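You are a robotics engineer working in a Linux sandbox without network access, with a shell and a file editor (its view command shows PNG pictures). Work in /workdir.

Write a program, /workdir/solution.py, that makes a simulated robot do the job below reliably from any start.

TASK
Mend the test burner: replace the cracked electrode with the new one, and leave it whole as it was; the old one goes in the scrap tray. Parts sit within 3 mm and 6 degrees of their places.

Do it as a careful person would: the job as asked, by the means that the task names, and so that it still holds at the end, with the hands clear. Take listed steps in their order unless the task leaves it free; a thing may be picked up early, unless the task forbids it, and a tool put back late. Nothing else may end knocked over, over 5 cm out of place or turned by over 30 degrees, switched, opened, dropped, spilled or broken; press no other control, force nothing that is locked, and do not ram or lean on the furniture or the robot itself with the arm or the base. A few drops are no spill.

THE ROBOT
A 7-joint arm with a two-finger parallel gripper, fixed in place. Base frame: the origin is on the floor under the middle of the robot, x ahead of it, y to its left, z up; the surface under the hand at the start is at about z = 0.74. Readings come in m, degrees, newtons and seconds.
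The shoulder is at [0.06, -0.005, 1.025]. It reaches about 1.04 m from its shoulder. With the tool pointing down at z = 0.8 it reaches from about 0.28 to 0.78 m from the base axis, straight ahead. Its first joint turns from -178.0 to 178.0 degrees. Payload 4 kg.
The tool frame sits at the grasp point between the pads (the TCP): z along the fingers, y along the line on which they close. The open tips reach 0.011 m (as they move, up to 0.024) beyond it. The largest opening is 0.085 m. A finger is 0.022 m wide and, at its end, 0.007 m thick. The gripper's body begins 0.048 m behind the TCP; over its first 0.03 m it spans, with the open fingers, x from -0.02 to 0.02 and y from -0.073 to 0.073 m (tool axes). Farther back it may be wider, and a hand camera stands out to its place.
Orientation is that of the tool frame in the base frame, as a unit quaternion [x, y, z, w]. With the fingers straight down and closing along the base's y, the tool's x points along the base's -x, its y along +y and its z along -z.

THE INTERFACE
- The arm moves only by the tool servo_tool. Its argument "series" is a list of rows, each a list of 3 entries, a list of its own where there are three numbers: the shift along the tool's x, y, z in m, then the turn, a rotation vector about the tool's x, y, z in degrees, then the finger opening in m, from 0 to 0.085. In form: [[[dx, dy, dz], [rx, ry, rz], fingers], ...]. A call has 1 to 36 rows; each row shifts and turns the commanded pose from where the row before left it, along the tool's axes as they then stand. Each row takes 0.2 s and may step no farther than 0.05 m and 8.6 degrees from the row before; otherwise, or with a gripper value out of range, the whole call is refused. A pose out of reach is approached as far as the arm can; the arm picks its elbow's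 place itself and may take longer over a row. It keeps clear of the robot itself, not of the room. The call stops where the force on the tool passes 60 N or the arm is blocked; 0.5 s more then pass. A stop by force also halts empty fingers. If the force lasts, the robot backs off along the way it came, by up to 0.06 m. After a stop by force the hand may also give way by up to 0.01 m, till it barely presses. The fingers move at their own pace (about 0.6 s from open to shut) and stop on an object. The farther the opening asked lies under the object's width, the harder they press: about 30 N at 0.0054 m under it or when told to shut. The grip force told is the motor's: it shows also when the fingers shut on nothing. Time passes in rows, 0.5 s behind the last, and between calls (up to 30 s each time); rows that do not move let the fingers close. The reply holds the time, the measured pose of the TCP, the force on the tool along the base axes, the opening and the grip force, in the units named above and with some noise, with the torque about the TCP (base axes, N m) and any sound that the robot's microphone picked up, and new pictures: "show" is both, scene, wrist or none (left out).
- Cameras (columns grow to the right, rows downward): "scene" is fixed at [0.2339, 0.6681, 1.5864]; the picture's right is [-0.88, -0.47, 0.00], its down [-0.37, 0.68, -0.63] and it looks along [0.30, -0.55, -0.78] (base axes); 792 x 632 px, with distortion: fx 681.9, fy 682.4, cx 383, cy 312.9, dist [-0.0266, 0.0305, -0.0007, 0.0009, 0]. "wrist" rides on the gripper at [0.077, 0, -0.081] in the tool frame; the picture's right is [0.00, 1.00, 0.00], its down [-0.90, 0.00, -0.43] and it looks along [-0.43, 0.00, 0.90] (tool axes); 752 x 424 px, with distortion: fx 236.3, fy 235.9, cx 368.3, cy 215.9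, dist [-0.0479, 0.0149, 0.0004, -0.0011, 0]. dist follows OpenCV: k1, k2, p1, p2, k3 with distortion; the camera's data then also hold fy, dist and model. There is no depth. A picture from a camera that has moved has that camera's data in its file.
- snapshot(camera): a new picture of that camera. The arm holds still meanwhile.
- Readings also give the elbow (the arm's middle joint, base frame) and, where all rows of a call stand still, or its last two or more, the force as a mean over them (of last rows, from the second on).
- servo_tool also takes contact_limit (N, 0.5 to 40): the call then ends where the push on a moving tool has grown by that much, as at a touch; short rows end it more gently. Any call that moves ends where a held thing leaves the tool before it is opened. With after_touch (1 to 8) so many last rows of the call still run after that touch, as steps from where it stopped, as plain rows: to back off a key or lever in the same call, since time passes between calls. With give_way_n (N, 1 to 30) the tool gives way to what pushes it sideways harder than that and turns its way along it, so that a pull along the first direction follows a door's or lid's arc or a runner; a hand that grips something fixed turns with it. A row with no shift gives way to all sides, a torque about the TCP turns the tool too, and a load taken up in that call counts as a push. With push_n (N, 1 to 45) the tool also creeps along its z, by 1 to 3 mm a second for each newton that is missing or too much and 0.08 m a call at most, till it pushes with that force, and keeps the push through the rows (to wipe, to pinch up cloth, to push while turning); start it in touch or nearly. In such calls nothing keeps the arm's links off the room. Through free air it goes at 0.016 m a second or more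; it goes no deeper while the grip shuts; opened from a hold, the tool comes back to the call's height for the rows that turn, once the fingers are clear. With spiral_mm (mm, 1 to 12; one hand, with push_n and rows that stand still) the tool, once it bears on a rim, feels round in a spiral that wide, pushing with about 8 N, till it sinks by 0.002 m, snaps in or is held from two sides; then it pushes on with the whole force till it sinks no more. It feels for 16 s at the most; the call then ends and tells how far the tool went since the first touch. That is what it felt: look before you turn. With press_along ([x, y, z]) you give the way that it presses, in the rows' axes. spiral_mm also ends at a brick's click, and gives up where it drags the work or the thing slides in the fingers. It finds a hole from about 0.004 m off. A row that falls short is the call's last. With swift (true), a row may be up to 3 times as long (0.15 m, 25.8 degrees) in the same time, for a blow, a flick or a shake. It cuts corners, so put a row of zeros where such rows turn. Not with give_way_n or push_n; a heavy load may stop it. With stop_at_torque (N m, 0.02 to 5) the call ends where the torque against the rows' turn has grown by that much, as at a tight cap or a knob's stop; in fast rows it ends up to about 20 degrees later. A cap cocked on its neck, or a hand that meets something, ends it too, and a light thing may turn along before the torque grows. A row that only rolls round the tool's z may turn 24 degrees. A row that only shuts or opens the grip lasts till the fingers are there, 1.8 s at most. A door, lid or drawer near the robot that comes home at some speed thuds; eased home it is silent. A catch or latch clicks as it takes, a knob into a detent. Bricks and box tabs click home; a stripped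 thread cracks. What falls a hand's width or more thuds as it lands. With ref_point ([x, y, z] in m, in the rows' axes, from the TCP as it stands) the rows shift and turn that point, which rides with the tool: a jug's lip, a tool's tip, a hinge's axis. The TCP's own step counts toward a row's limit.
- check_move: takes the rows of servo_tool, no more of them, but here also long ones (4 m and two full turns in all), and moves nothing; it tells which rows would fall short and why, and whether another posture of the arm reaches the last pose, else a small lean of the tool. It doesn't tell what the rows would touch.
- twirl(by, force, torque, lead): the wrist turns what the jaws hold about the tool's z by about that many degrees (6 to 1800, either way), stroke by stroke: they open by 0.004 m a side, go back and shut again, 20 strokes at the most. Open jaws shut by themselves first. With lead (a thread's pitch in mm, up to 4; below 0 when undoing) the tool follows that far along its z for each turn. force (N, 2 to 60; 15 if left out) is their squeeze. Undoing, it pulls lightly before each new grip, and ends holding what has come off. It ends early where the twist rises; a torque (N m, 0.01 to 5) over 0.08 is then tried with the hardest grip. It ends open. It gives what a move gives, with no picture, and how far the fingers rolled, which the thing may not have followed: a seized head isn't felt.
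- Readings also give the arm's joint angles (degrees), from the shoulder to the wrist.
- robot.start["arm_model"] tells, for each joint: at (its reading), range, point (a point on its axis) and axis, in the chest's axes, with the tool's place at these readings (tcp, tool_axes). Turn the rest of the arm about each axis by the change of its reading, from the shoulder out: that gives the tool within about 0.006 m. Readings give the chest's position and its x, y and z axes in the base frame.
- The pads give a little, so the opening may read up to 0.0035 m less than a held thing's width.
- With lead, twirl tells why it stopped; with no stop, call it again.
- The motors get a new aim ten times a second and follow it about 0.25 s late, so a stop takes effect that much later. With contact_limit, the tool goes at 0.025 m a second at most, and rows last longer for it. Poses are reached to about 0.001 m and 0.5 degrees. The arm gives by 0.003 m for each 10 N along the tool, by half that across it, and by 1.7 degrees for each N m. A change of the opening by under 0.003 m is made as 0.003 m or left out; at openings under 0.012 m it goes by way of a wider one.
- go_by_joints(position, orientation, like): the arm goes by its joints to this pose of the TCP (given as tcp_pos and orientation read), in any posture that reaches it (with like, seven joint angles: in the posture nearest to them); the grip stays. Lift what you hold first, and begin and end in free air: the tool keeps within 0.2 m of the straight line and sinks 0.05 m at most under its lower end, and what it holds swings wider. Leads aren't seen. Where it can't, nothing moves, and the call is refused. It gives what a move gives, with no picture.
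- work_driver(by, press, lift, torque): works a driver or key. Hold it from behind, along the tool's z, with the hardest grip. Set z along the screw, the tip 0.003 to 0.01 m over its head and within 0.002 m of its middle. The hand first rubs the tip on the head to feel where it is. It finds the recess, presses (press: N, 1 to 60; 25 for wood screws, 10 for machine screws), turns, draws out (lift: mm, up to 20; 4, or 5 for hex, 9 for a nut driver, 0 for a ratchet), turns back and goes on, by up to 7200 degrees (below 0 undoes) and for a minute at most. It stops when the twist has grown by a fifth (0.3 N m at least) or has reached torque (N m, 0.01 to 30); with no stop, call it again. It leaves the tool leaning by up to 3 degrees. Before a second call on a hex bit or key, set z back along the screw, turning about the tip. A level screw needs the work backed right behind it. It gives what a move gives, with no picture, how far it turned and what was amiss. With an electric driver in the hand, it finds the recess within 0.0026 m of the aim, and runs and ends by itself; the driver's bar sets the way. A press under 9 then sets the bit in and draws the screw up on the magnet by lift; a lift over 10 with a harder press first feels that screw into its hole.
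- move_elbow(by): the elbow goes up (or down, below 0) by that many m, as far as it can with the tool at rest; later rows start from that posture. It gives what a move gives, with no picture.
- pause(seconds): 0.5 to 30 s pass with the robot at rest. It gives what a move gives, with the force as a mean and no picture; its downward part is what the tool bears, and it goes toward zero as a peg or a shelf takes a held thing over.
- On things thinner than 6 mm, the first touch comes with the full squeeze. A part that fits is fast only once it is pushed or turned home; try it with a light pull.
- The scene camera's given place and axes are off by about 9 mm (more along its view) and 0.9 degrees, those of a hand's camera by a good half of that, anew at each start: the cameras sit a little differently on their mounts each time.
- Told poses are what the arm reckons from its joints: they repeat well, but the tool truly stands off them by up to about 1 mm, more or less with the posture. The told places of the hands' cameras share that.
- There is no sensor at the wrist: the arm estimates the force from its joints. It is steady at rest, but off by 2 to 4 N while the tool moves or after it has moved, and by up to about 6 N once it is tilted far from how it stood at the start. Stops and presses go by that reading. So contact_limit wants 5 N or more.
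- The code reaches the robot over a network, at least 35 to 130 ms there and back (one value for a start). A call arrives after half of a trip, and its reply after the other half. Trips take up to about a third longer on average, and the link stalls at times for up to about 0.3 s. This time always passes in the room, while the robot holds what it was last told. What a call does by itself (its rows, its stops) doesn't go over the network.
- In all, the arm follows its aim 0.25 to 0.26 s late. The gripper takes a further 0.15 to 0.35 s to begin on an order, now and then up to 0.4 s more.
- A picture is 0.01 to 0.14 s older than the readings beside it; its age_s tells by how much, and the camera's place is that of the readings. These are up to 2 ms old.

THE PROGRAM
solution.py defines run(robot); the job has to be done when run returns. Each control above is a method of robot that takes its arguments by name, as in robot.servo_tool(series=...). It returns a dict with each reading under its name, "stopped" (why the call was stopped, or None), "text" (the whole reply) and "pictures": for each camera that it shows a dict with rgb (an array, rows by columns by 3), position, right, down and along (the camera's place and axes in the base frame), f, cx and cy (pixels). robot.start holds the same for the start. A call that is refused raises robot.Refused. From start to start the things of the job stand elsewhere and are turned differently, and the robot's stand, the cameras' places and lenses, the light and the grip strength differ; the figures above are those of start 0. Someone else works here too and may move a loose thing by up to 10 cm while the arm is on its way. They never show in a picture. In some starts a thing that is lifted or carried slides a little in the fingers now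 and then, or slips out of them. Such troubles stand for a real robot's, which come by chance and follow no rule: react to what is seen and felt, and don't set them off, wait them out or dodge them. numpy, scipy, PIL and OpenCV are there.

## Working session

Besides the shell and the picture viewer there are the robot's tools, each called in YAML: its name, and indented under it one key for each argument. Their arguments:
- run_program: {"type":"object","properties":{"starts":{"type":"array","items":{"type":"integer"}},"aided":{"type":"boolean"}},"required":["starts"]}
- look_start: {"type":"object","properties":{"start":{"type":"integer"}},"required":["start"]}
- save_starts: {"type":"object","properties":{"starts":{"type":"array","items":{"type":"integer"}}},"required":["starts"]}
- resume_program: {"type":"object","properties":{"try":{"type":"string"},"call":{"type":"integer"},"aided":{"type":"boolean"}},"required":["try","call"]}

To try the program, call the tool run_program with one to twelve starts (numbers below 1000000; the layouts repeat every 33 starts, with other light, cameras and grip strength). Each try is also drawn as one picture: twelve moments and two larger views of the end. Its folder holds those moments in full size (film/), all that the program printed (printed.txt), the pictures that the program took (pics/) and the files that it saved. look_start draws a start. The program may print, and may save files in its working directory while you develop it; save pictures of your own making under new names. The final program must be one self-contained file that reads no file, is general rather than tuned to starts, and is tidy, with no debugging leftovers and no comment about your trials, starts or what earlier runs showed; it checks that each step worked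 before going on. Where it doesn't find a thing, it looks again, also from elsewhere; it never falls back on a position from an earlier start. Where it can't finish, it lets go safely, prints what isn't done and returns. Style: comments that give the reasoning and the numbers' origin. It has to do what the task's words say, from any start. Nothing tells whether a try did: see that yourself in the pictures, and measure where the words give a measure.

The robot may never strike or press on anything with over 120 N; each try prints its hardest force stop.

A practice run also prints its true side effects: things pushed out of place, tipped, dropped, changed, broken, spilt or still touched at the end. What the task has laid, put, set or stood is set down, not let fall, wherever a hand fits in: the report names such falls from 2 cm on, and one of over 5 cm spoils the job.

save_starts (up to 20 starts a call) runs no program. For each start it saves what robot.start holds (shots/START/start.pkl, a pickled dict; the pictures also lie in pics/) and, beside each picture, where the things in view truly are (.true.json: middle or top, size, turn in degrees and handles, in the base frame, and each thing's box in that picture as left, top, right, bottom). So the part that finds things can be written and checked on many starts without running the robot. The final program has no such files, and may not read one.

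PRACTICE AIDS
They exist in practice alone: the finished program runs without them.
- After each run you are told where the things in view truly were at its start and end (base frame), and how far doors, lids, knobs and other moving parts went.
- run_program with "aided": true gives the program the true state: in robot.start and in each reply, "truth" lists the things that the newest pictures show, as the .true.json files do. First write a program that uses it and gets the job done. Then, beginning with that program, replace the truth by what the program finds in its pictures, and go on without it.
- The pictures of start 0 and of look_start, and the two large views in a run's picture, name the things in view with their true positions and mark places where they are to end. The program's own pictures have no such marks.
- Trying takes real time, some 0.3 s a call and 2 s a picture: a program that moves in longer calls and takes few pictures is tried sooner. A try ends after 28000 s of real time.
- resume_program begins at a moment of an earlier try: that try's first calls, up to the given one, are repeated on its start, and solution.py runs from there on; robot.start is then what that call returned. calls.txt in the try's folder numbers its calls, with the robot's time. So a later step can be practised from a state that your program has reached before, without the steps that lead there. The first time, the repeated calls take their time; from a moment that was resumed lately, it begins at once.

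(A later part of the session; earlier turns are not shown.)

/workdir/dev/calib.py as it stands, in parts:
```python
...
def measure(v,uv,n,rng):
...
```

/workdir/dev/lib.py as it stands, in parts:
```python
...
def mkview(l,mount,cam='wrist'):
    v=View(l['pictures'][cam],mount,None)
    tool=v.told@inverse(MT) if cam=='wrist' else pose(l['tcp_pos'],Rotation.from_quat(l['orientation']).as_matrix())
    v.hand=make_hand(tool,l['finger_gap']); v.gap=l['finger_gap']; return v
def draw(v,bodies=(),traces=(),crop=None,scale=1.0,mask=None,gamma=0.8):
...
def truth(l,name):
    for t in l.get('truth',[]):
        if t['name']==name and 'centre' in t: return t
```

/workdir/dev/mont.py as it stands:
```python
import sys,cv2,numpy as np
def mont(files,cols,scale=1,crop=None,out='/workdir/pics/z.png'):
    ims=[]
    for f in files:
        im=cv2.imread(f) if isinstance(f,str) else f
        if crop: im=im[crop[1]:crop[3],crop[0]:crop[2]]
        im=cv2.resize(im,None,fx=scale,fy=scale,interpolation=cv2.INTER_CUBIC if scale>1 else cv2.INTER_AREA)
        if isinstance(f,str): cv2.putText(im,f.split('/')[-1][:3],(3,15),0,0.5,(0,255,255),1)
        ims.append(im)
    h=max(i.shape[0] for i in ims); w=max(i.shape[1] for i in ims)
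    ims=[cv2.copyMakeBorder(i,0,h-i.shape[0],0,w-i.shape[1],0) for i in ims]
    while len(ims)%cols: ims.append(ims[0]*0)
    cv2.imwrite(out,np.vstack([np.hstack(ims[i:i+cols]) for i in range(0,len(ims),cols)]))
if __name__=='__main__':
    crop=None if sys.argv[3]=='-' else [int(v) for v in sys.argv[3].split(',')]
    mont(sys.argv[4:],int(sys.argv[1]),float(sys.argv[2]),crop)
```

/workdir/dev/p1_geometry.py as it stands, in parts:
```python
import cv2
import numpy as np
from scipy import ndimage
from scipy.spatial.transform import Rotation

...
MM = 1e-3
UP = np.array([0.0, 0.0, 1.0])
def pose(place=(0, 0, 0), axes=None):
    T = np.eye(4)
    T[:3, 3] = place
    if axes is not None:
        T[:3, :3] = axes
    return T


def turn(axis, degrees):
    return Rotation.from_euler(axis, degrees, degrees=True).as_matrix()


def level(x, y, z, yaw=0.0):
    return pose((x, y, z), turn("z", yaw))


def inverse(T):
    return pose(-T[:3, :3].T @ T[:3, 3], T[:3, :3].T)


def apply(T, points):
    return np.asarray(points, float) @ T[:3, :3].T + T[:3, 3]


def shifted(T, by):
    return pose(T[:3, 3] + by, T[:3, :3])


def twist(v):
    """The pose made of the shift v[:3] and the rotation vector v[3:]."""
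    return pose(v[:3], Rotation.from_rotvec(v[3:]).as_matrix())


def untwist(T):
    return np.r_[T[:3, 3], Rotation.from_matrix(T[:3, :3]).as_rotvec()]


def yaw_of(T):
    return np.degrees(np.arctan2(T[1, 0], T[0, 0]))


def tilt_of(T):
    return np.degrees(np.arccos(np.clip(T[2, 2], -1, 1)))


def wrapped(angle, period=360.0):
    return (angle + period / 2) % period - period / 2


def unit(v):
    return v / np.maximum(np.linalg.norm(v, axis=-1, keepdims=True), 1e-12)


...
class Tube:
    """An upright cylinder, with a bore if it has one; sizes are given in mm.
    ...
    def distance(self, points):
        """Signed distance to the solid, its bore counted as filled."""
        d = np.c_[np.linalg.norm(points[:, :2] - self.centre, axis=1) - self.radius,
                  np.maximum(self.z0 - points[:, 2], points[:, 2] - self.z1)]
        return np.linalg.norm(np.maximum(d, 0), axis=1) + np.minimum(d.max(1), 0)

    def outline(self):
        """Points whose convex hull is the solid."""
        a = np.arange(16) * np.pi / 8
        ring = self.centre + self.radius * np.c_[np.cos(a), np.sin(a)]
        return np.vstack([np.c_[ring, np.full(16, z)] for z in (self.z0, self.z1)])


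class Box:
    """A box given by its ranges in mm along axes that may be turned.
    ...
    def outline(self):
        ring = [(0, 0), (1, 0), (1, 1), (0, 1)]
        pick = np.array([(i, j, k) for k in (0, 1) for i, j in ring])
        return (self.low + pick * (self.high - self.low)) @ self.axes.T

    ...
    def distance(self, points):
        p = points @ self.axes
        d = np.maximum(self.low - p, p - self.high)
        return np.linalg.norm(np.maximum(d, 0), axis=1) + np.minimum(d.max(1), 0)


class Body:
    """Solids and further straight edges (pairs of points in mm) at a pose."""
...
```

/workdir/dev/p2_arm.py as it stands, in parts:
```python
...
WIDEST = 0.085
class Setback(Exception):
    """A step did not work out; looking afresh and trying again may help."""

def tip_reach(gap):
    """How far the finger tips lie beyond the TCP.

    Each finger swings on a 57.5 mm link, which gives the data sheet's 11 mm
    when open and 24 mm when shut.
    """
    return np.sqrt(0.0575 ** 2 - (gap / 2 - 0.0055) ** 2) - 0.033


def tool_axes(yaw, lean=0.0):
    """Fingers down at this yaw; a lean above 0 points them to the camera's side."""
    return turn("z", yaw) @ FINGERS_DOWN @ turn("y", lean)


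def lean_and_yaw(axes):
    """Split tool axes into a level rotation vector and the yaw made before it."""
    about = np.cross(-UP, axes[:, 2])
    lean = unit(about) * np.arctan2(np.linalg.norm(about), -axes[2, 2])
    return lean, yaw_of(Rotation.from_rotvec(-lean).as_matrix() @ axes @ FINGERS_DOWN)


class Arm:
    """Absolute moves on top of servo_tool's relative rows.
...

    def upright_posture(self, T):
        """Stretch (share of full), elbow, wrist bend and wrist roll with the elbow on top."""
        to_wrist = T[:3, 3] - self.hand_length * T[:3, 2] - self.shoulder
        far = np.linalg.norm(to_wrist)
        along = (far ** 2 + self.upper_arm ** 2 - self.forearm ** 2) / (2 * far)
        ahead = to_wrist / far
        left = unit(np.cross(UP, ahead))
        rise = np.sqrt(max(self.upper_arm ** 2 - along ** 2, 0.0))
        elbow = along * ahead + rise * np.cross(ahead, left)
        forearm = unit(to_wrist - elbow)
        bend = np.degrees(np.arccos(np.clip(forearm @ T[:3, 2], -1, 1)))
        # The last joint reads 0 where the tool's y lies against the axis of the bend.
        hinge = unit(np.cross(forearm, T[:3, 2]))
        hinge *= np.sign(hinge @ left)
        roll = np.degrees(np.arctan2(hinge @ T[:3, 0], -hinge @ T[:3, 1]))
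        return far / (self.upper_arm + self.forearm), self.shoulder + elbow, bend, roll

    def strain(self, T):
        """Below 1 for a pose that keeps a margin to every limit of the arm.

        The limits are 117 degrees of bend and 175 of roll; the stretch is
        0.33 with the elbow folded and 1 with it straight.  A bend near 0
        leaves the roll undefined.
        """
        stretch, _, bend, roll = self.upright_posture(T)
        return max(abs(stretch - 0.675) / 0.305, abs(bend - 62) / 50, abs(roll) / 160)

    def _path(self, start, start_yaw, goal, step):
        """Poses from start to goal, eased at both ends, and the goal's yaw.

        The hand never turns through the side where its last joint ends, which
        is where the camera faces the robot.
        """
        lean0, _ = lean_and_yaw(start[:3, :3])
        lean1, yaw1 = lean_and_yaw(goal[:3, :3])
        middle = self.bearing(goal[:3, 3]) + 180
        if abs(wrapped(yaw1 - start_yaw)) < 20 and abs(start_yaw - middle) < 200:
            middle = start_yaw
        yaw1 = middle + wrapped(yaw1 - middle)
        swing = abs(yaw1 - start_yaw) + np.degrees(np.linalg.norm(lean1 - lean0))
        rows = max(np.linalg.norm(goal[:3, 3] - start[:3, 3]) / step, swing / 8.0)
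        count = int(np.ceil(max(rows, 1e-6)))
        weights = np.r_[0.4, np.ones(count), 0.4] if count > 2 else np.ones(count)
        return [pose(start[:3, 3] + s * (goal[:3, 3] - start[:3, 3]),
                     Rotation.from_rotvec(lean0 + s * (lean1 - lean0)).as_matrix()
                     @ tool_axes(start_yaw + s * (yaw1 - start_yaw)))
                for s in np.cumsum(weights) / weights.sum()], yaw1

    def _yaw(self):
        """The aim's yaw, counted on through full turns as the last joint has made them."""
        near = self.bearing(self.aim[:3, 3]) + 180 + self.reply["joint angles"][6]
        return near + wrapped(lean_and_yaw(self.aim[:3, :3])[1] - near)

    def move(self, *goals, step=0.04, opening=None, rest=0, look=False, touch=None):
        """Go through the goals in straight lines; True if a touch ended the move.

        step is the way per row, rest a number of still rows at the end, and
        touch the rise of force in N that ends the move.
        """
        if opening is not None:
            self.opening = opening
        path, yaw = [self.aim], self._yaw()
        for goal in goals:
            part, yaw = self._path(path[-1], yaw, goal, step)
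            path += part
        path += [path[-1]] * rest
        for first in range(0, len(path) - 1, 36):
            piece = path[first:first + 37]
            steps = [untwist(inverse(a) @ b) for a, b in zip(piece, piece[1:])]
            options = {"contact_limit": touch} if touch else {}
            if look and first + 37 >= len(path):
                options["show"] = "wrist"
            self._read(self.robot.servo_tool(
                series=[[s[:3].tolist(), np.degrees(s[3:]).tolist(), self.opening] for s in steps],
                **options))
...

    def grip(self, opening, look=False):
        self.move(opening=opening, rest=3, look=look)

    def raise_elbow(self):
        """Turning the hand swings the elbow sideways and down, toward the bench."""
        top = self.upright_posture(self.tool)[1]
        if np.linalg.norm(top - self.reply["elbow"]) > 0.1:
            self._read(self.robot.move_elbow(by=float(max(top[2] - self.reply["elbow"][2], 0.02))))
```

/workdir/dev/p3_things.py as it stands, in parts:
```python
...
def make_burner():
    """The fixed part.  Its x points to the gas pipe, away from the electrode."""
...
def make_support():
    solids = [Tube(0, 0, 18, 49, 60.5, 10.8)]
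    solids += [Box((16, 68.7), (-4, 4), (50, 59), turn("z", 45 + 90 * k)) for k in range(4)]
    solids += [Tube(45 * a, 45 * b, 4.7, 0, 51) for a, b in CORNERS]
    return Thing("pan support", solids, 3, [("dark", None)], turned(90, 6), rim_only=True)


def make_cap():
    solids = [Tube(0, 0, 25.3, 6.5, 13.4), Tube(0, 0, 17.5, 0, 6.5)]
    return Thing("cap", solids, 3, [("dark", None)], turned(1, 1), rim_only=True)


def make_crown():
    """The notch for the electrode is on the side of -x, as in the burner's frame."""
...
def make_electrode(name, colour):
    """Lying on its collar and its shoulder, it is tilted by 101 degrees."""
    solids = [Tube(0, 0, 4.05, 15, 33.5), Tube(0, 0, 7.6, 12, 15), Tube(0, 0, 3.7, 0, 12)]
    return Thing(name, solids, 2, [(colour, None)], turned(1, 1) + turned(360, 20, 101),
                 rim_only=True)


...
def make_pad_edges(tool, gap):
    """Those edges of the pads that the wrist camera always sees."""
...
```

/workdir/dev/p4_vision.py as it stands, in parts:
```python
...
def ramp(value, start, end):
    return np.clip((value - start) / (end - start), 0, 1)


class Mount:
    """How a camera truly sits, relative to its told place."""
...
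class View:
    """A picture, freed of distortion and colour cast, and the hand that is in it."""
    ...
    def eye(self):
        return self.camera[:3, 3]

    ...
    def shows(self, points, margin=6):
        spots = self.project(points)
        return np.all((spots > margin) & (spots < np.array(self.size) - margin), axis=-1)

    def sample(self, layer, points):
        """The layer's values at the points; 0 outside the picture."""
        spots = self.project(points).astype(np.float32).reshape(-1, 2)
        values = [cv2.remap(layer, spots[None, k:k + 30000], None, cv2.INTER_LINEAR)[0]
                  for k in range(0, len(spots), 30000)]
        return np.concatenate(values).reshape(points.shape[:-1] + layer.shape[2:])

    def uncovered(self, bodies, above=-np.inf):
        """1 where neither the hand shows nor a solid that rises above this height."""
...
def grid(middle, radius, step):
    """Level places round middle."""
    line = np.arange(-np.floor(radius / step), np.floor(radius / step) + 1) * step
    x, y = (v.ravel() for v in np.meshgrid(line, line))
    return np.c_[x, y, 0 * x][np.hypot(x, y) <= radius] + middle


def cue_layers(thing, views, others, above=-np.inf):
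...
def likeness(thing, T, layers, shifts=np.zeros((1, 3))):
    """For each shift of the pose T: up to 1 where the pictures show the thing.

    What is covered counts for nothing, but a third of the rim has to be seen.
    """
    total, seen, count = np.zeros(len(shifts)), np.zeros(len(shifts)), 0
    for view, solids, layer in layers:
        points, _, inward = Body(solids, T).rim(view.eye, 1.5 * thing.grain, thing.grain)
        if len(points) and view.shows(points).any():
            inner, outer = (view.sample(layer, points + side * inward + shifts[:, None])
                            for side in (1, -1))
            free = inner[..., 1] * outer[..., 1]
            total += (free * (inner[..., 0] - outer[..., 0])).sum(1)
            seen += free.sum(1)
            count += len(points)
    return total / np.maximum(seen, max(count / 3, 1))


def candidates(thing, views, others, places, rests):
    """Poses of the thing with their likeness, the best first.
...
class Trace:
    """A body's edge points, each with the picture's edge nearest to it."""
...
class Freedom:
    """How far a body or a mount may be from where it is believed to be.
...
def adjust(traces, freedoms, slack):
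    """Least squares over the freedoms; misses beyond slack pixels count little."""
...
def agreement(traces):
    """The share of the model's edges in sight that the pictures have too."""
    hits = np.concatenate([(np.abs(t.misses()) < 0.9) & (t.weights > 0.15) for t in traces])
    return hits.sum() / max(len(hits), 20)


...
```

```bash
cd /workdir && cat > dev/t3.py <<'E'
from lib import *
def placed(L,i,B,things):
    out=[]
    for name,th in things.items():
        t=truth(L[i],name)
        if t is None: continue
        yaw=t['yaw']+(180 if name=='flame crown' else 0)
        b=Body(th.solids,level(t['centre'][0],t['centre'][1],t['foot_top_z'][0],yaw)); out.append(b)
    return out
things={'pan support':make_support(),'enamel cap':make_cap(),'flame crown':make_crown(),'cracked electrode':make_electrode('o','other'),'new electrode':make_electrode('n','pale')}
ims=[]; res={}
for s in (3,4,5,16,29,32):
    L=pickle.load(open(f'/workdir/runs/009_start{s}/log.pkl','rb')); m=Mount()
    ix=[0,9,18,27,len(L)-1]+([36,54] if len(L)>60 else [])
    vs=[mkview(L[i],m) for i in ix]; c=truth(L[0],'enamel cap'); B=level(*c['centre'][:2],0.74,c['yaw']+90)
    t0=time.time(); traces=[]; b=make_burner()
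    oth=[placed(L,i,B,things) for i in ix]
    for v,o in zip(vs,oth):
        f=candidates(b,[v],[],grid(B[:3,3],0.02,0.002),[pose((0,0,0),B[:3,:3])])
        b.T=f[0][1]; a=measure(b,[v],o,(5,5,10,0.5,0.5,2),reaches=(6,5,4,3,2,2)); traces.append(Trace(v,b,o+[v.hand],2))
        #print(round(f[0][0],2),round(a,2),(b.T[:3,3]-B[:3,3])*1000)
    b.T=B.copy(); F=[Freedom(m,(8,8,8,0.7,0.7,0.7)),Freedom(b,(20,20,3,0.2,0.2,5),pose(B[:3,3]))]
    for sl in (30,10,3,1): adjust(traces,F,sl)
    print(s,F[0].moved[:3]*1000,np.degrees(F[0].moved[3:]),F[1].moved[:3]*1000,np.degrees(F[1].moved[3:]))
    for r in (4,3,2,2):
        traces=[Trace(v,b,o+[v.hand],r) for v,o in zip(vs,oth)]; pads=[Trace(v,make_pad_edges(v.hand.T,v.gap),[],r) for v in vs]
        adjust(traces+pads,F,r/3)
    print(s,F[0].moved[:3]*1000,np.degrees(F[0].moved[3:]),F[1].moved[:3]*1000,np.degrees(F[1].moved[3:]),round(agreement(traces),2),round(agreement(pads),2),round(time.time()-t0,1))
    res[s]=(m.T,b.T)
    k=[0,1,2,3,4,3][len(ims)]; ims.append(draw(vs[k],traces=traces+pads,mask=vs[k].uncovered([])))
mont(ims,2); pickle.dump(res,open('/workdir/dev/cal009.pkl','wb'))
E
cd dev && python3 t3.py
```

```text
3 [-8.06  4.69 -4.74] [ 0.31 -0.29 -0.09] [ 0.29 -1.13  2.2 ] [-0.37 -0.17 -0.  ]
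3 [-7.72  4.56 -2.54] [ 0.53 -0.31 -0.1 ] [ 0.38 -1.29 -0.19] [-0.27 -0.26 -0.01] 0.73 0.94 1.4
4 [-0.56  4.28  7.09] [-0.03 -0.04  0.44] [ 0.25 -0.13  0.5 ] [-0.05 -0.15 -0.06]
4 [-0.75  3.84  7.49] [-0.07 -0.02  0.45] [ 0.27 -0.04 -0.05] [-0.09 -0.13 -0.06] 0.8 0.85 1.5
5 [ -4.75   5.87 -10.69] [ 0.23  0.29 -0.44] [1.32 0.12 2.97] [-0.29 -0.17  0.05]
5 [-4.43  5.21 -8.02] [ 0.4   0.2  -0.53] [1.33 0.23 0.  ] [-0.21 -0.23  0.09] 0.8 0.9 1.1
16 [-1.46  5.79 -4.75] [-0.35  0.   -0.43] [-0.26 -0.35  0.03] [-0.35  0.15  0.01]
16 [-1.26  6.15 -4.57] [-0.27 -0.   -0.44] [-0.35 -0.48 -0.06] [-0.39  0.07  0.01] 0.8 0.96 1.4
29 [-0.38 -0.08 11.57] [-0.61 -0.07 -0.58] [0.42 0.67 5.08] [-0.04  0.17  0.31]
29 [ 1.1  -0.22 16.58] [ 0.4  -0.16 -0.17] [ 0.66 -0.59  0.05] [-0.23 -0.02  0.01] 0.74 0.95 1.5
32 [ 1.58  0.22 -6.82] [-0.02 -0.52  0.18] [-0.06  0.38 -0.84] [-0.06  0.21 -0.03]
32 [ 1.36  1.3  -7.7 ] [ 0.17 -0.47  0.19] [0.09 0.44 0.08] [-0.1   0.05 -0.02] 0.79 0.95 1.4
```

View /workdir/pics/z.png

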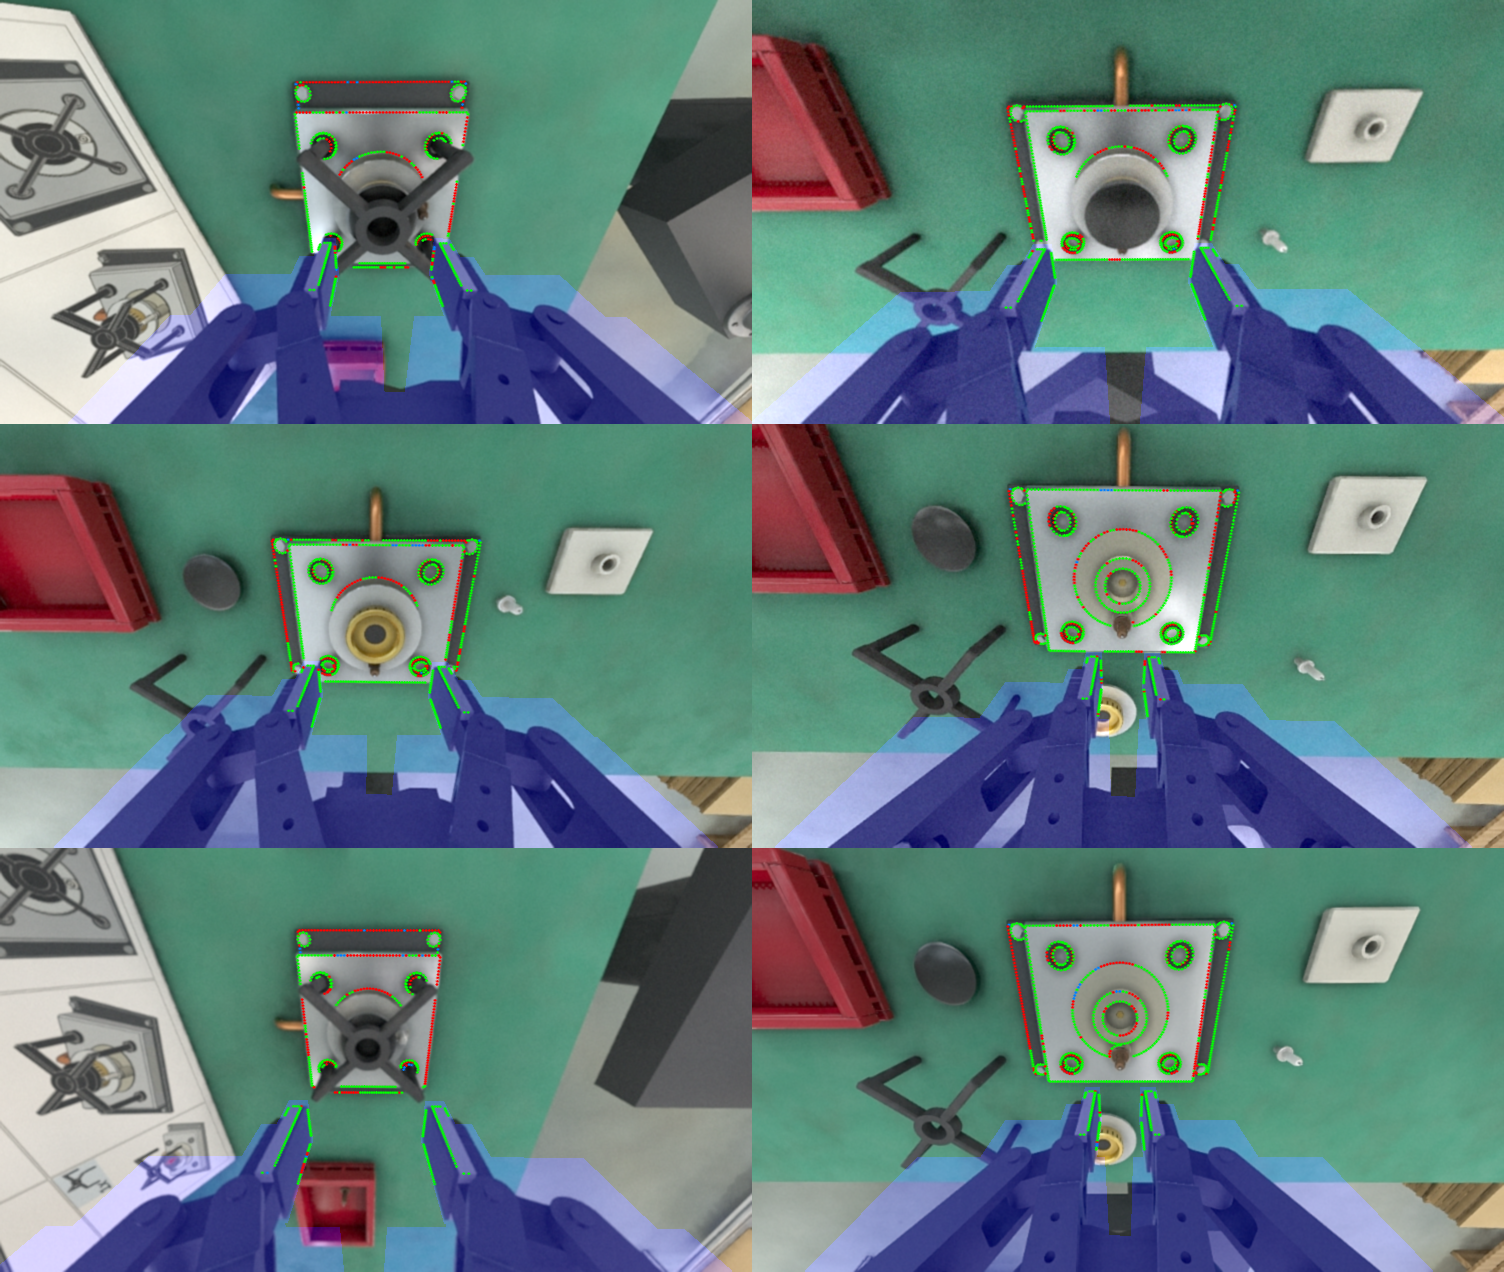

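```bash
cd /workdir && df -h . | tail -1 && python3 - <<'E'
s=open('dev/p1_geometry.py').read()
s=s.replace('import cv2\nimport numpy as np\nfrom scipy import ndimage\n','import itertools\nfrom functools import cached_property\n\nimport cv2\nimport numpy as np\nfrom scipy.spatial import ConvexHull, cKDTree\n')
s=s.replace('''    def outline(self):
        return apply(self.T, np.vstack([solid.outline() for solid in self.solids]))
''','''    @cached_property
    def wireframe(self):
        """Points 4 mm apart on all edges, in the body's own frame."""
        return np.vstack([points for solid in self.solids for eye in np.eye(3)[:2]
                          for points, _ in solid.edges(eye, 4 * MM, "tbs" if eye[0] else "s")])

    def clearance(self, others, floor=-np.inf, most=0.03):
        """The least distance to the floor and the other bodies, counted up to most."""
        mine = apply(self.T, self.wireframe)
        least = min(most, mine[:, 2].min() - floor)
        for other in others:
            theirs = apply(other.T, other.wireframe)
            for body, own, points in ((self, mine, theirs), (other, theirs, mine)):
                if least > 0:
                    near = np.all((points > own.min(0) - least) & (points < own.max(0) + least), 1)
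                    least = body.distance(points[near]).min(initial=least)
        return least
''')
open('dev/p1_geometry.py','w').write(s)

s=open('dev/p2_arm.py').read()
a=s.index('    def upright_posture'); b=s.index('    def _path')
s=s[:a]+'''    def upright_posture(self, T):
        """Stretch (share of full), elbow, wrist bend and wrist roll with the elbow on top.

        T may be a whole stack of poses.
        """
        x, y, z, place = np.moveaxis(T[..., :3, :], -1, 0)
        to_wrist = place - self.hand_length * z - self.shoulder
        far = np.linalg.norm(to_wrist, axis=-1, keepdims=True)
        along = (far ** 2 + self.upper_arm ** 2 - self.forearm ** 2) / (2 * far)
        ahead = to_wrist / far
        left = unit(np.cross(UP, ahead))
        rise = np.sqrt(np.maximum(self.upper_arm ** 2 - along ** 2, 0.0))
        elbow = along * ahead + rise * np.cross(ahead, left)
        forearm = unit(to_wrist - elbow)
        bend = np.degrees(np.arccos(np.clip(dot(forearm, z), -1, 1)))
        # The last joint reads 0 where the tool's y lies against the axis of the bend.
        hinge = np.cross(forearm, z)
        hinge *= np.sign(dot(hinge, left))[..., None]
        roll = np.degrees(np.arctan2(dot(hinge, x), -dot(hinge, y)))
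        return far[..., 0] / (self.upper_arm + self.forearm), self.shoulder + elbow, bend, roll

    def strain(self, T):
        """Below 1 for a pose that keeps a margin to every limit of the arm.

        The limits are 117 degrees of bend and 175 of roll; the stretch is
        0.33 with the elbow folded and 1 with it straight.  A bend near 0
        leaves the roll undefined.
        """
        stretch, _, bend, roll = self.upright_posture(T)
        return np.max([abs(stretch - 0.675) / 0.305, abs(bend - 62) / 50, abs(roll) / 160], axis=0)

'''+s[b:]
s=s.replace('''    def move(self, *goals''','''    def way(self, goals, step):
        """The poses, one for each row, from the aim through the goals."""
        path, yaw = [self.aim], self._yaw()
        for goal in goals:
            part, yaw = self._path(path[-1], yaw, goal, step)
            path += part
        return path

    def move(self, *goals''')
s=s.replace('''        path, yaw = [self.aim], self._yaw()
        for goal in goals:
            part, yaw = self._path(path[-1], yaw, goal, step)
            path += part
        path += [path[-1]] * rest
''','''        path = self.way(goals, step)
        path += [path[-1]] * rest
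''')
s=s.replace('''    def grip(self, opening, look=False):
        self.move(opening=opening, rest=3, look=look)
''','''    def grip(self, opening):
        """Five rows cover the fingers' delay of up to 0.75 s and their way."""
        self.move(opening=opening, rest=5)
''')
open('dev/p2_arm.py','w').write(s)
s=open('dev/p1_geometry.py').read()
s=s.replace('''def unit(v):''','''def dot(a, b):
    return (a * b).sum(-1)


def unit(v):''')
open('dev/p1_geometry.py','w').write(s)
E
cat > dev/p3_things.py <<'E'


# ----------------------------------------------------------------------------
# The things of the job.  Sizes are in mm, from fits to close wrist pictures.
# Each thing's origin is the middle of its foot.
# ----------------------------------------------------------------------------
BENCH_HEIGHT = 0.74  # as the task gives it; the survey measures it
CORNERS = [(1, 1), (1, -1), (-1, 1), (-1, -1)]


class Thing(Body):
    """A body that can be found in pictures; its pose is None while unknown.

    grain: the step in mm of the search for it.
    cues: pairs of a colour and the solids (None for all) whose silhouette has it.
    rests: the ways it can be turned while it rests on a level top.
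    mark: a colour and the points that show it, which tell the thing's yaw.
    rim_only: it is of one colour, so that only its silhouette makes edges.
    """

    def __init__(self, name, solids, grain, cues, rests, mark=None, lines=(), rim_only=False):
        super().__init__(solids, None, lines)
        self.name, self.grain, self.mark, self.rim_only = name, grain * MM, mark, rim_only
        self.cues = [(colour, some or solids) for colour, some in cues]
        self.middle = (self.wireframe.min(0) + self.wireframe.max(0)) / 2
        self.rests = [self.resting(axes) for axes in rests]

    def resting(self, axes):
        """The pose with these axes that has its middle over the origin and lies on z = 0."""
        x, y, _ = axes @ self.middle
        return pose((-x, -y, -(self.wireframe @ axes[2]).min()), axes)

    def centre(self):
        return apply(self.T, self.middle)


class Part(Thing):
    """A thing that is carried, and that has a seat on the burner.

    seat: its place in the burner's frame; entry: from how high over the seat it can touch.
    width, waist: its width where it is gripped, and the height of that place.
    depth: how far the finger tips best go beyond the waist.
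    sides: the angle between the directions from which it can be gripped.
    period: the turn after which it fits the seat again, 0 if it is round.
    """

    def __init__(self, *args, seat, entry, width, waist, depth, sides, period, **more):
        super().__init__(*args, **more)
        self.seat = pose(np.multiply(seat, MM))
        self.entry, self.width = entry * MM, width * MM
        self.waist, self.depth = waist * MM, depth * MM
        self.sides, self.period = sides, period


def turned(period, step, tilt=0.0):
    return [turn("z", yaw) @ turn("y", tilt) for yaw in np.arange(0, period, step)]


def make_burner():
    """The fixed part.  Its x points to the copper gas pipe, away from the electrode."""
    solids = [Box((-68, 68), (-91, 91), (0, 8), show="t"),
              Box((-65.3, 65.3), (-69.3, 69.3), (8, 30), show="t"),
              Box((-67.5, 67.5), (-71.5, 71.5), (8, 27), show=""),
              Tube(0, 0, 40.2, 30, 30.3, show="t"),
              Tube(0, 0, 21, 30, 45.4, 13.6, show="tm"),
              Tube(-31, 0, 9, 30, 45.3, 5, show="tm"),
              Box((67, 108), (-5, 5), (0, 24), show="")]
    solids += [Tube(63 * a, 83 * b, 6, 8, 8.6, show="t") for a, b in CORNERS]
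    solids += [Tube(45 * a, 45 * b, 9.7, 30, 34, 6.2, show="tbmf") for a, b in CORNERS]
    pipe = [(x, y, 20) for x in (78, 84, 90, 96) for y in (-2, 0, 2)]
    return Thing("burner", solids, 5, [("other", None)], turned(1, 1), ("brass", pipe))


def make_whole_burner():
    """The burner with its parts on, as it looks from afar."""
    solids = [Box((-68, 68), (-91, 91), (0, 8)), Box((-66, 66), (-70, 70), (8, 30)),
              Tube(0, 0, 36, 30, 90)]
    cues = [("other", None), ("dark", [Tube(0, 0, 24, 66, 90)])]
    return Thing("burner", solids, 10, cues, turned(180, 15))


def make_tray():
    solids = [Box((-58, 58), (-78, 78), (0, 6))]
    for side in (1, -1):
        solids += [Box((46 * side, 60 * side), (-80, 80), (0, 35)),
                   Box((-60, 60), (66 * side, 80 * side), (0, 35))]
    return Thing("scrap tray", solids, 6, [("red", None)], turned(180, 10), rim_only=True)


def make_board():
    solids = [Box((-28, 28), (-35, 35), (0, 8.4), show="t"),
              Tube(0, 0, 8.1, 8.4, 19.2, 5.15, show="tm")]
    return Thing("spare socket", solids, 4, [("pale", None)], turned(180, 15))


def make_leaflet(facing):
    """An A3 card that leans back 27 degrees, toward its x, over a flat foot."""
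    solids = [Box((-3, 0), (-210, 210), (0, 297), turn("y", 26.8)),
              Box((0, 190), (-200, 200), (0, 2))]
    rests = [turn("z", facing + yaw) for yaw in range(-30, 31, 4)]
    return Thing("leaflet", solids, 12, [("other", None)], rests, rim_only=True)


def make_support():
    """It is gripped by its hub, between the arms."""
    solids = [Tube(0, 0, 18, 49, 60.5, 10.8)]
    solids += [Box((16, 68.7), (-4, 4), (50, 59), turn("z", 45 + 90 * k)) for k in range(4)]
    solids += [Tube(45 * a, 45 * b, 4.7, 0, 51) for a, b in CORNERS]
    return Part("pan support", solids, 3, [("dark", None)], turned(90, 5), rim_only=True,
                seat=(0, 0, 30), entry=4, width=36, waist=55, depth=6.5, sides=90, period=90)


def make_cap():
    solids = [Tube(0, 0, 25.3, 6.5, 13.4), Tube(0, 0, 17.5, 0, 6.5)]
    return Part("cap", solids, 3, [("dark", None)], turned(1, 1), rim_only=True,
                seat=(0, 0, 60), entry=5.3, width=50.6, waist=10, depth=6, sides=15, period=0)


def make_crown():
    """It is gripped by its brass ring.  The notch for the electrode is on the side of -x."""
    solids = [Tube(0, 0, 22.8, 20.6, 33.3, 18.9), Tube(0, 0, 38, 17, 20.6, show="tb"),
              Tube(0, 0, 12.8, 0, 17, show=""), Tube(0, 0, 8.7, 20.6, 25.7, show="t")]
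    cues = [("brass", [Tube(0, 0, 22.8, 20.6, 33.3)]), ("other", None)]
    notch = [(x, y, 19) for x in (-28, -31, -34) for y in (-4, -2, 0, 2, 4)]
    flanks = [((-24.5, y, 20.6), (-37, y, 20.6)) for y in (5.15, -5.15)]
    return Part("flame crown", solids, 3, cues, turned(1, 1), ("bench", notch), flanks,
                seat=(0, 0, 32), entry=23, width=45.6, waist=29, depth=5, sides=10, period=360)


def make_electrode(name, colour):
    """Body, collar and stem; lying on its collar and its shoulder, it is tilted 101 degrees."""
    solids = [Tube(0, 0, 4.05, 15, 33.5), Tube(0, 0, 7.6, 12, 15), Tube(0, 0, 3.7, 0, 12),
              Tube(0, 0, 1, 33.5, 39)]
    rests = turned(1, 1) + turned(360, 15, 101)
    return Part(name, solids, 2, [(colour, solids[:3])], rests, rim_only=True,
                seat=(-31, 0, 33), entry=12.3, width=8.1, waist=28, depth=8, sides=15, period=0)


def make_hand(tool, gap, sweep=0.0, whole=False):
    """What the hand fills and hides, from the data sheet and the pictures.

    With sweep it takes in the fingers' way to an opening that much wider, and
    with whole also what lies behind the wrist camera's view.
    """
    inner, outer, tip = gap / 2 / MM, (gap + sweep) / 2 / MM, tip_reach(gap) / MM
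    solids = [Box((-22, 22), (-42, 42), (-80, -58))]
    for side in (1, -1):
        solids += [Box((-11, 11), (side * inner, side * (outer + 7)), (tip - 38, tip)),
                   Box((-8, 8), (side * (inner + 6), side * (outer + 15)), (tip - 38, tip - 12)),
                   Box((-18, 18), (side * inner, side * (outer + 30)), (tip - 58, tip - 41)),
                   Box((-20, 20), (0, side * max(outer + 32, 64)), (-80, tip - 58))]
    if whole:
        solids += [Tube(0, 0, 48, -330, -78), Box((45, 103), (-25, 25), (-135, -58)),
                   Box((-72, 88), (-50, 50), (-180, -100))]
    return Body(solids, tool)


def make_pad_edges(tool, gap):
    """Those edges of the pads that the wrist camera always sees."""
    inner, tip = gap / 2 / MM, tip_reach(gap) / MM
    lines = [((-11, 0.18, -24), (-11, 0.18, -2)), ((-9, 0.18, 0.4), (7, 0.18, 0.4)),
             ((11, 1, -3.2), (11, 5.5, -3.2)), ((11, 6.56, -10), (11, 6.56, -4)),
             ((11, 1.5, -35), (11, 1.5, -4)), ((11, 2, -37.2), (11, 5, -37.2))]
    return Body([], tool, [[(x, side * (inner + y), tip + z) for x, y, z in line]
                           for line in lines for side in (1, -1)])
E
cat >> dev/p4_vision.py <<'E'


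def turn_to_mark(thing, views, others, step):
    """Turn the thing about its axis, by a multiple of step, to where its mark shows."""
    colour, points = thing.mark
    poses = [thing.T @ level(0, 0, 0, yaw) for yaw in np.arange(0, 360, step)]
    spots = np.array([apply(T, np.multiply(points, MM)) for T in poses])
    shown = np.mean([view.sample(view.colours[colour] * view.uncovered(others), spots).mean(1)
                     for view in views], axis=0)
    thing.T = poses[shown.argmax()]
    return shown.max() - np.median(shown)
E
cat > dev/p5_cell.py <<'E'


# ----------------------------------------------------------------------------
# The bench: what stands where, and moves of the hand that keep clear of it
# ----------------------------------------------------------------------------
ON_A_TOP = (4, 4, 0.3, 0.2, 0.2, 6)  # spreads for a thing that rests on a known top
TRAVEL_MARGIN = 0.012  # the arm cuts the corners of its way by about 5 mm
VIEWING_HEIGHT = 0.14  # the finger tips then pass 25 mm over the whole burner


class Cell:
    def __init__(self, robot):
        self.robot, self.arm, self.mount = robot, Arm(robot), Mount()
        self.burner, self.tray, self.board = make_burner(), make_tray(), make_board()
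        self.support, self.cap, self.crown = make_support(), make_cap(), make_crown()
        self.old = make_electrode("cracked electrode", "other")
        self.new = make_electrode("new electrode", "pale")
        self.things = [self.burner, self.tray, self.board, self.support, self.cap, self.crown,
                       self.old, self.new]
        self.held, self.in_hand = None, None  # the part in the fingers, and its pose there
        self.bench = BENCH_HEIGHT
        self.told_mounts = []

    def others(self, *but):
        return [thing for thing in self.things
                if thing.T is not None and thing is not self.held and thing not in but]

    def seat(self, part):
        return self.burner.T @ part.seat

    def look(self):
        """A wrist picture with the arm at rest; the hand's pose comes from the camera's."""
        arm = self.arm
        arm.move(rest=1, look=True)
        view = View(arm.reply["pictures"]["wrist"], self.mount, None)
        self.told_mounts.append(untwist(inverse(arm.tool) @ view.told))
        view.gap = arm.gap
        view.hand = make_hand(view.told @ inverse(twist(np.mean(self.told_mounts, 0))), arm.gap)
        if self.held:
            self.held.T = view.hand.T @ self.in_hand
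        return view

    # -- moving ---------------------------------------------------------------
    def is_clear(self, tool, hand):
        bodies = [(hand, tool)] + ([(self.held, tool @ self.in_hand)] if self.held else [])
        for body, body.T in bodies:
            if body.clearance(self.others(), self.bench, TRAVEL_MARGIN) < TRAVEL_MARGIN:
                return False
        return True

    def travel(self, goal, opening=None):
        """Up, across at the lowest clear height, and down: a slip then does least harm."""
        arm = self.arm
        wider = max((opening or 0) - arm.gap, 0)
        hand = make_hand(None, min(arm.gap, opening or 1), wider, whole=True)
        start = arm.aim
        for height in max(start[2, 3], goal[2, 3]) + np.arange(0, 0.3, 0.01):
            up, over = (shifted(T, (height - T[2, 3]) * UP) for T in (start, goal))
            way = arm.way([up, over], 0.015)
            if all(self.is_clear(T, hand) for T in way if T[2, 3] > height - 1e-6):
                break
        else:
            raise Setback("no clear way for the hand")
        if height - start[2, 3] > MM:
            arm.move(up, step=0.025)
        arm.move(over, step=0.03 if self.held else 0.045, opening=opening)
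        arm.raise_elbow()
        if height - goal[2, 3] > MM:
            arm.move(goal, step=0.02)

    def look_from(self, place, side, height=VIEWING_HEIGHT):
        """Look down on a place, from nearer the robot if the hand has no room over it.

        side is the hand's yaw counted from the place's bearing: at 180 the
        camera is on the far side, at 90 on the robot's right.
        """
        arm = self.arm
        bearing = arm.bearing(place)
        outward = turn("z", bearing)[:, 0]
        far = np.clip((place - arm.shoulder) @ outward, 0.34, 0.66)
        hand = make_hand(None, arm.gap, whole=True)
        for back in np.arange(0, 0.2, 0.02):
            x, y, _ = arm.shoulder + (far - back) * outward
            tool = pose((x, y, self.bench + height), tool_axes(bearing + side))
            if self.is_clear(tool, hand):
                break
        self.travel(tool)
        return self.look()

    # -- the survey -----------------------------------------------------------
    def survey(self):
        views = self.find_burner()
        self.bench = self.burner.T[2, 3]
        middle = self.burner.T[:3, 3]
        leaflet = make_leaflet(yaw_of(self.burner.T))
        self.things.append(leaflet)
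        self.choose(leaflet, views, grid(middle, 0.5, leaflet.grain), 0.3)
        left = self.burner.T[:3, 1]
        views += [self.look_from(middle + shift * left, 180, 0.2) for shift in (-0.2, 0.2)]
        self.map_bench(views)
        self.find(self.board, views, middle, 0.45)
        for thing in (self.tray, self.new):
            if not self.find(thing, views, middle, 0.45):
                self.locate(thing)

    def find_burner(self):
        """Try where the scene picture suggests, then look along the bench with the hand."""
        arm, whole = self.arm, make_whole_burner()
        places = grid(np.r_[arm.shoulder[:2], self.bench], 0.78, whole.grain)
        places = places[(places[:, 0] > 0) & (np.hypot(*(places - arm.shoulder).T[:2]) > 0.3)]
        view = View(self.robot.start["pictures"]["scene"], Mount(), make_hand(arm.tool, arm.gap))
        for bearing in (0, 45, -45, None):
            for score, T in candidates(whole, [view], [], places, whole.rests)[:1]:
                views = score > 0.5 and self.calibrate(T[:3, 3])
                if views:
                    return views
            if bearing is not None:
                view = self.look_from(arm.shoulder + turn("z", bearing)[:, 0] / 2, 180, 0.32)
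        raise Setback("the burner was not found")

    def calibrate(self, place):
        """Measure the burner and the wrist camera's true mount together.

        The mount is off by up to 20 mm, and the parts have about 1 mm of play.
        Seen from several sides the burner must stay in one place, and the
        pads must be where the hand has them.  Returns the views, if all agree.
        """
        burner, whole = self.burner, make_whole_burner()
        parts = [self.support, self.cap, self.crown, self.old]
        views, traces = [], []
        for side, height in ((180, 0.3), (90, 0.2), (90, 0.15), (180, 0.15), (270, 0.18)):
            views.append(self.look_from(place, side, height))
            found = candidates(whole, views[-1:], [], grid(place, 0.07, 0.004), whole.rests)
            if not found or found[0][0] < 0.45:
                return None
            burner.T = found[0][1]
            if len(views) == 1:
                place = burner.T[:3, 3]
                first = burner.T
            burner.T = burner.T @ level(0, 0, 0, 180 * (burner.T[:3, 0] @ first[:3, 0] < 0))
            traces.append(self.trace_burner(views[-1], parts))
        freedoms = [Freedom(self.mount, (10, 10, 10, 0.7, 0.7, 0.7)),
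                    Freedom(burner, (30, 30, 2, 0.2, 0.2, 10), pose(place))]
        for slack in (30, 10, 3, 1):
            adjust(traces, freedoms, slack)
        upright = burner.T
        turn_to_mark(burner, views, [], 180)
        freedoms[1] = Freedom(burner, (5, 5, 2, 0.2, 0.2, 2), pose(place))
        for reach in (5, 4, 3, 2, 2):
            hiding = [Body(part.solids, self.seat(part)) for part in parts]
            traces = [Trace(view, burner, hiding + [view.hand], reach) for view in views]
            pads = [Trace(view, make_pad_edges(view.hand.T, view.gap), [], reach) for view in views]
            adjust(traces + pads, freedoms, reach / 3)
        if agreement(traces) < 0.55 or agreement(pads) < 0.6:
            return None
        burner.T = level(*burner.T[:3, 3], yaw_of(burner.T))
        for part in parts:
            part.T = self.seat(part)
        return views

    def trace_burner(self, view, parts):
        """The burner's edges in one picture, fitted by themselves from a rough pose."""
        burner, rough, tries = self.burner, self.burner.T, []
        for yaw, rise in itertools.product((-7, 0, 7), (-0.012, 0, 0.012)):
            toward = (view.eye - rough[:3, 3]) / (view.eye - rough[:3, 3])[2]
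            burner.T = shifted(rough, rise * toward) @ level(0, 0, 0, yaw)
            hiding = [Body(part.solids, self.seat(part)) for part in parts[:3]]
            score = measure(burner, [view], hiding, (5, 5, 10, 0.5, 0.5, 5), reaches=(7, 5, 3, 2))
            tries.append((score, burner.T, Trace(view, burner, hiding + [view.hand], 2)))
        _, burner.T, trace = max(tries, key=lambda entry: entry[0])
        return trace

    def map_bench(self, views):
        """Note the bench's extent, and the places that were not seen to be bare mat."""
        cells = grid(self.burner.T[:3, 3], 0.55, 0.005)
        green, seen = np.zeros((2, len(cells)))
        for view in views:
            free = view.uncovered(self.others())
            green += view.sample(view.colours["bench"] * free, cells)
            seen += view.sample(free, cells)
        bare = (seen > 0.5) & (green > 0.7 * seen)
        self.extent = ConvexHull(cells[bare, :2]).equations
        self.not_bare = cKDTree(cells[~bare, :2])

    # -- finding things -------------------------------------------------------
    def places(self, thing, middle, radius):
        """Places on the bench, each at the height of the top that is there."""
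        places = grid(np.r_[middle[:2], self.bench], radius, thing.grain)
        places = places[np.all(places[:, :2] @ self.extent[:, :2].T + self.extent[:, 2] < -0.01, 1)]
        if isinstance(thing, Part):
            tops = [(self.burner, 0), (self.burner, 1), (self.board, 0), (self.tray, 0)]
            for body, solid in ((b, b.solids[k]) for b, k in tops if b.T is not None):
                local = apply(inverse(body.T), places)[:, :2]
                over = np.all((local > solid.low[:2]) & (local < solid.high[:2]), 1)
                places[over, 2] = self.bench + solid.high[2]
        return places

    def choose(self, thing, views, places, least):
        """Give the thing the pose that the views bear out best, if they do."""
        others, tries = self.others(thing), []
        for score, thing.T in candidates(thing, views, others, places, thing.rests)[:6]:
            if score > 0.7 * least:
                floor = apply(thing.T, thing.wireframe)[:, 2].min()
                edges = measure(thing, views, others, ON_A_TOP)
                colour = likeness(thing, thing.T, cue_layers(thing, views, others, floor + MM))[0]
                tries.append((colour + edges, min(colour, edges), thing.T))
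        _, weaker, T = max(tries, key=lambda entry: entry[0], default=(0, 0, None))
        thing.T = T if weaker >= least else None
        return thing.T is not None

    def find(self, thing, views, middle, radius):
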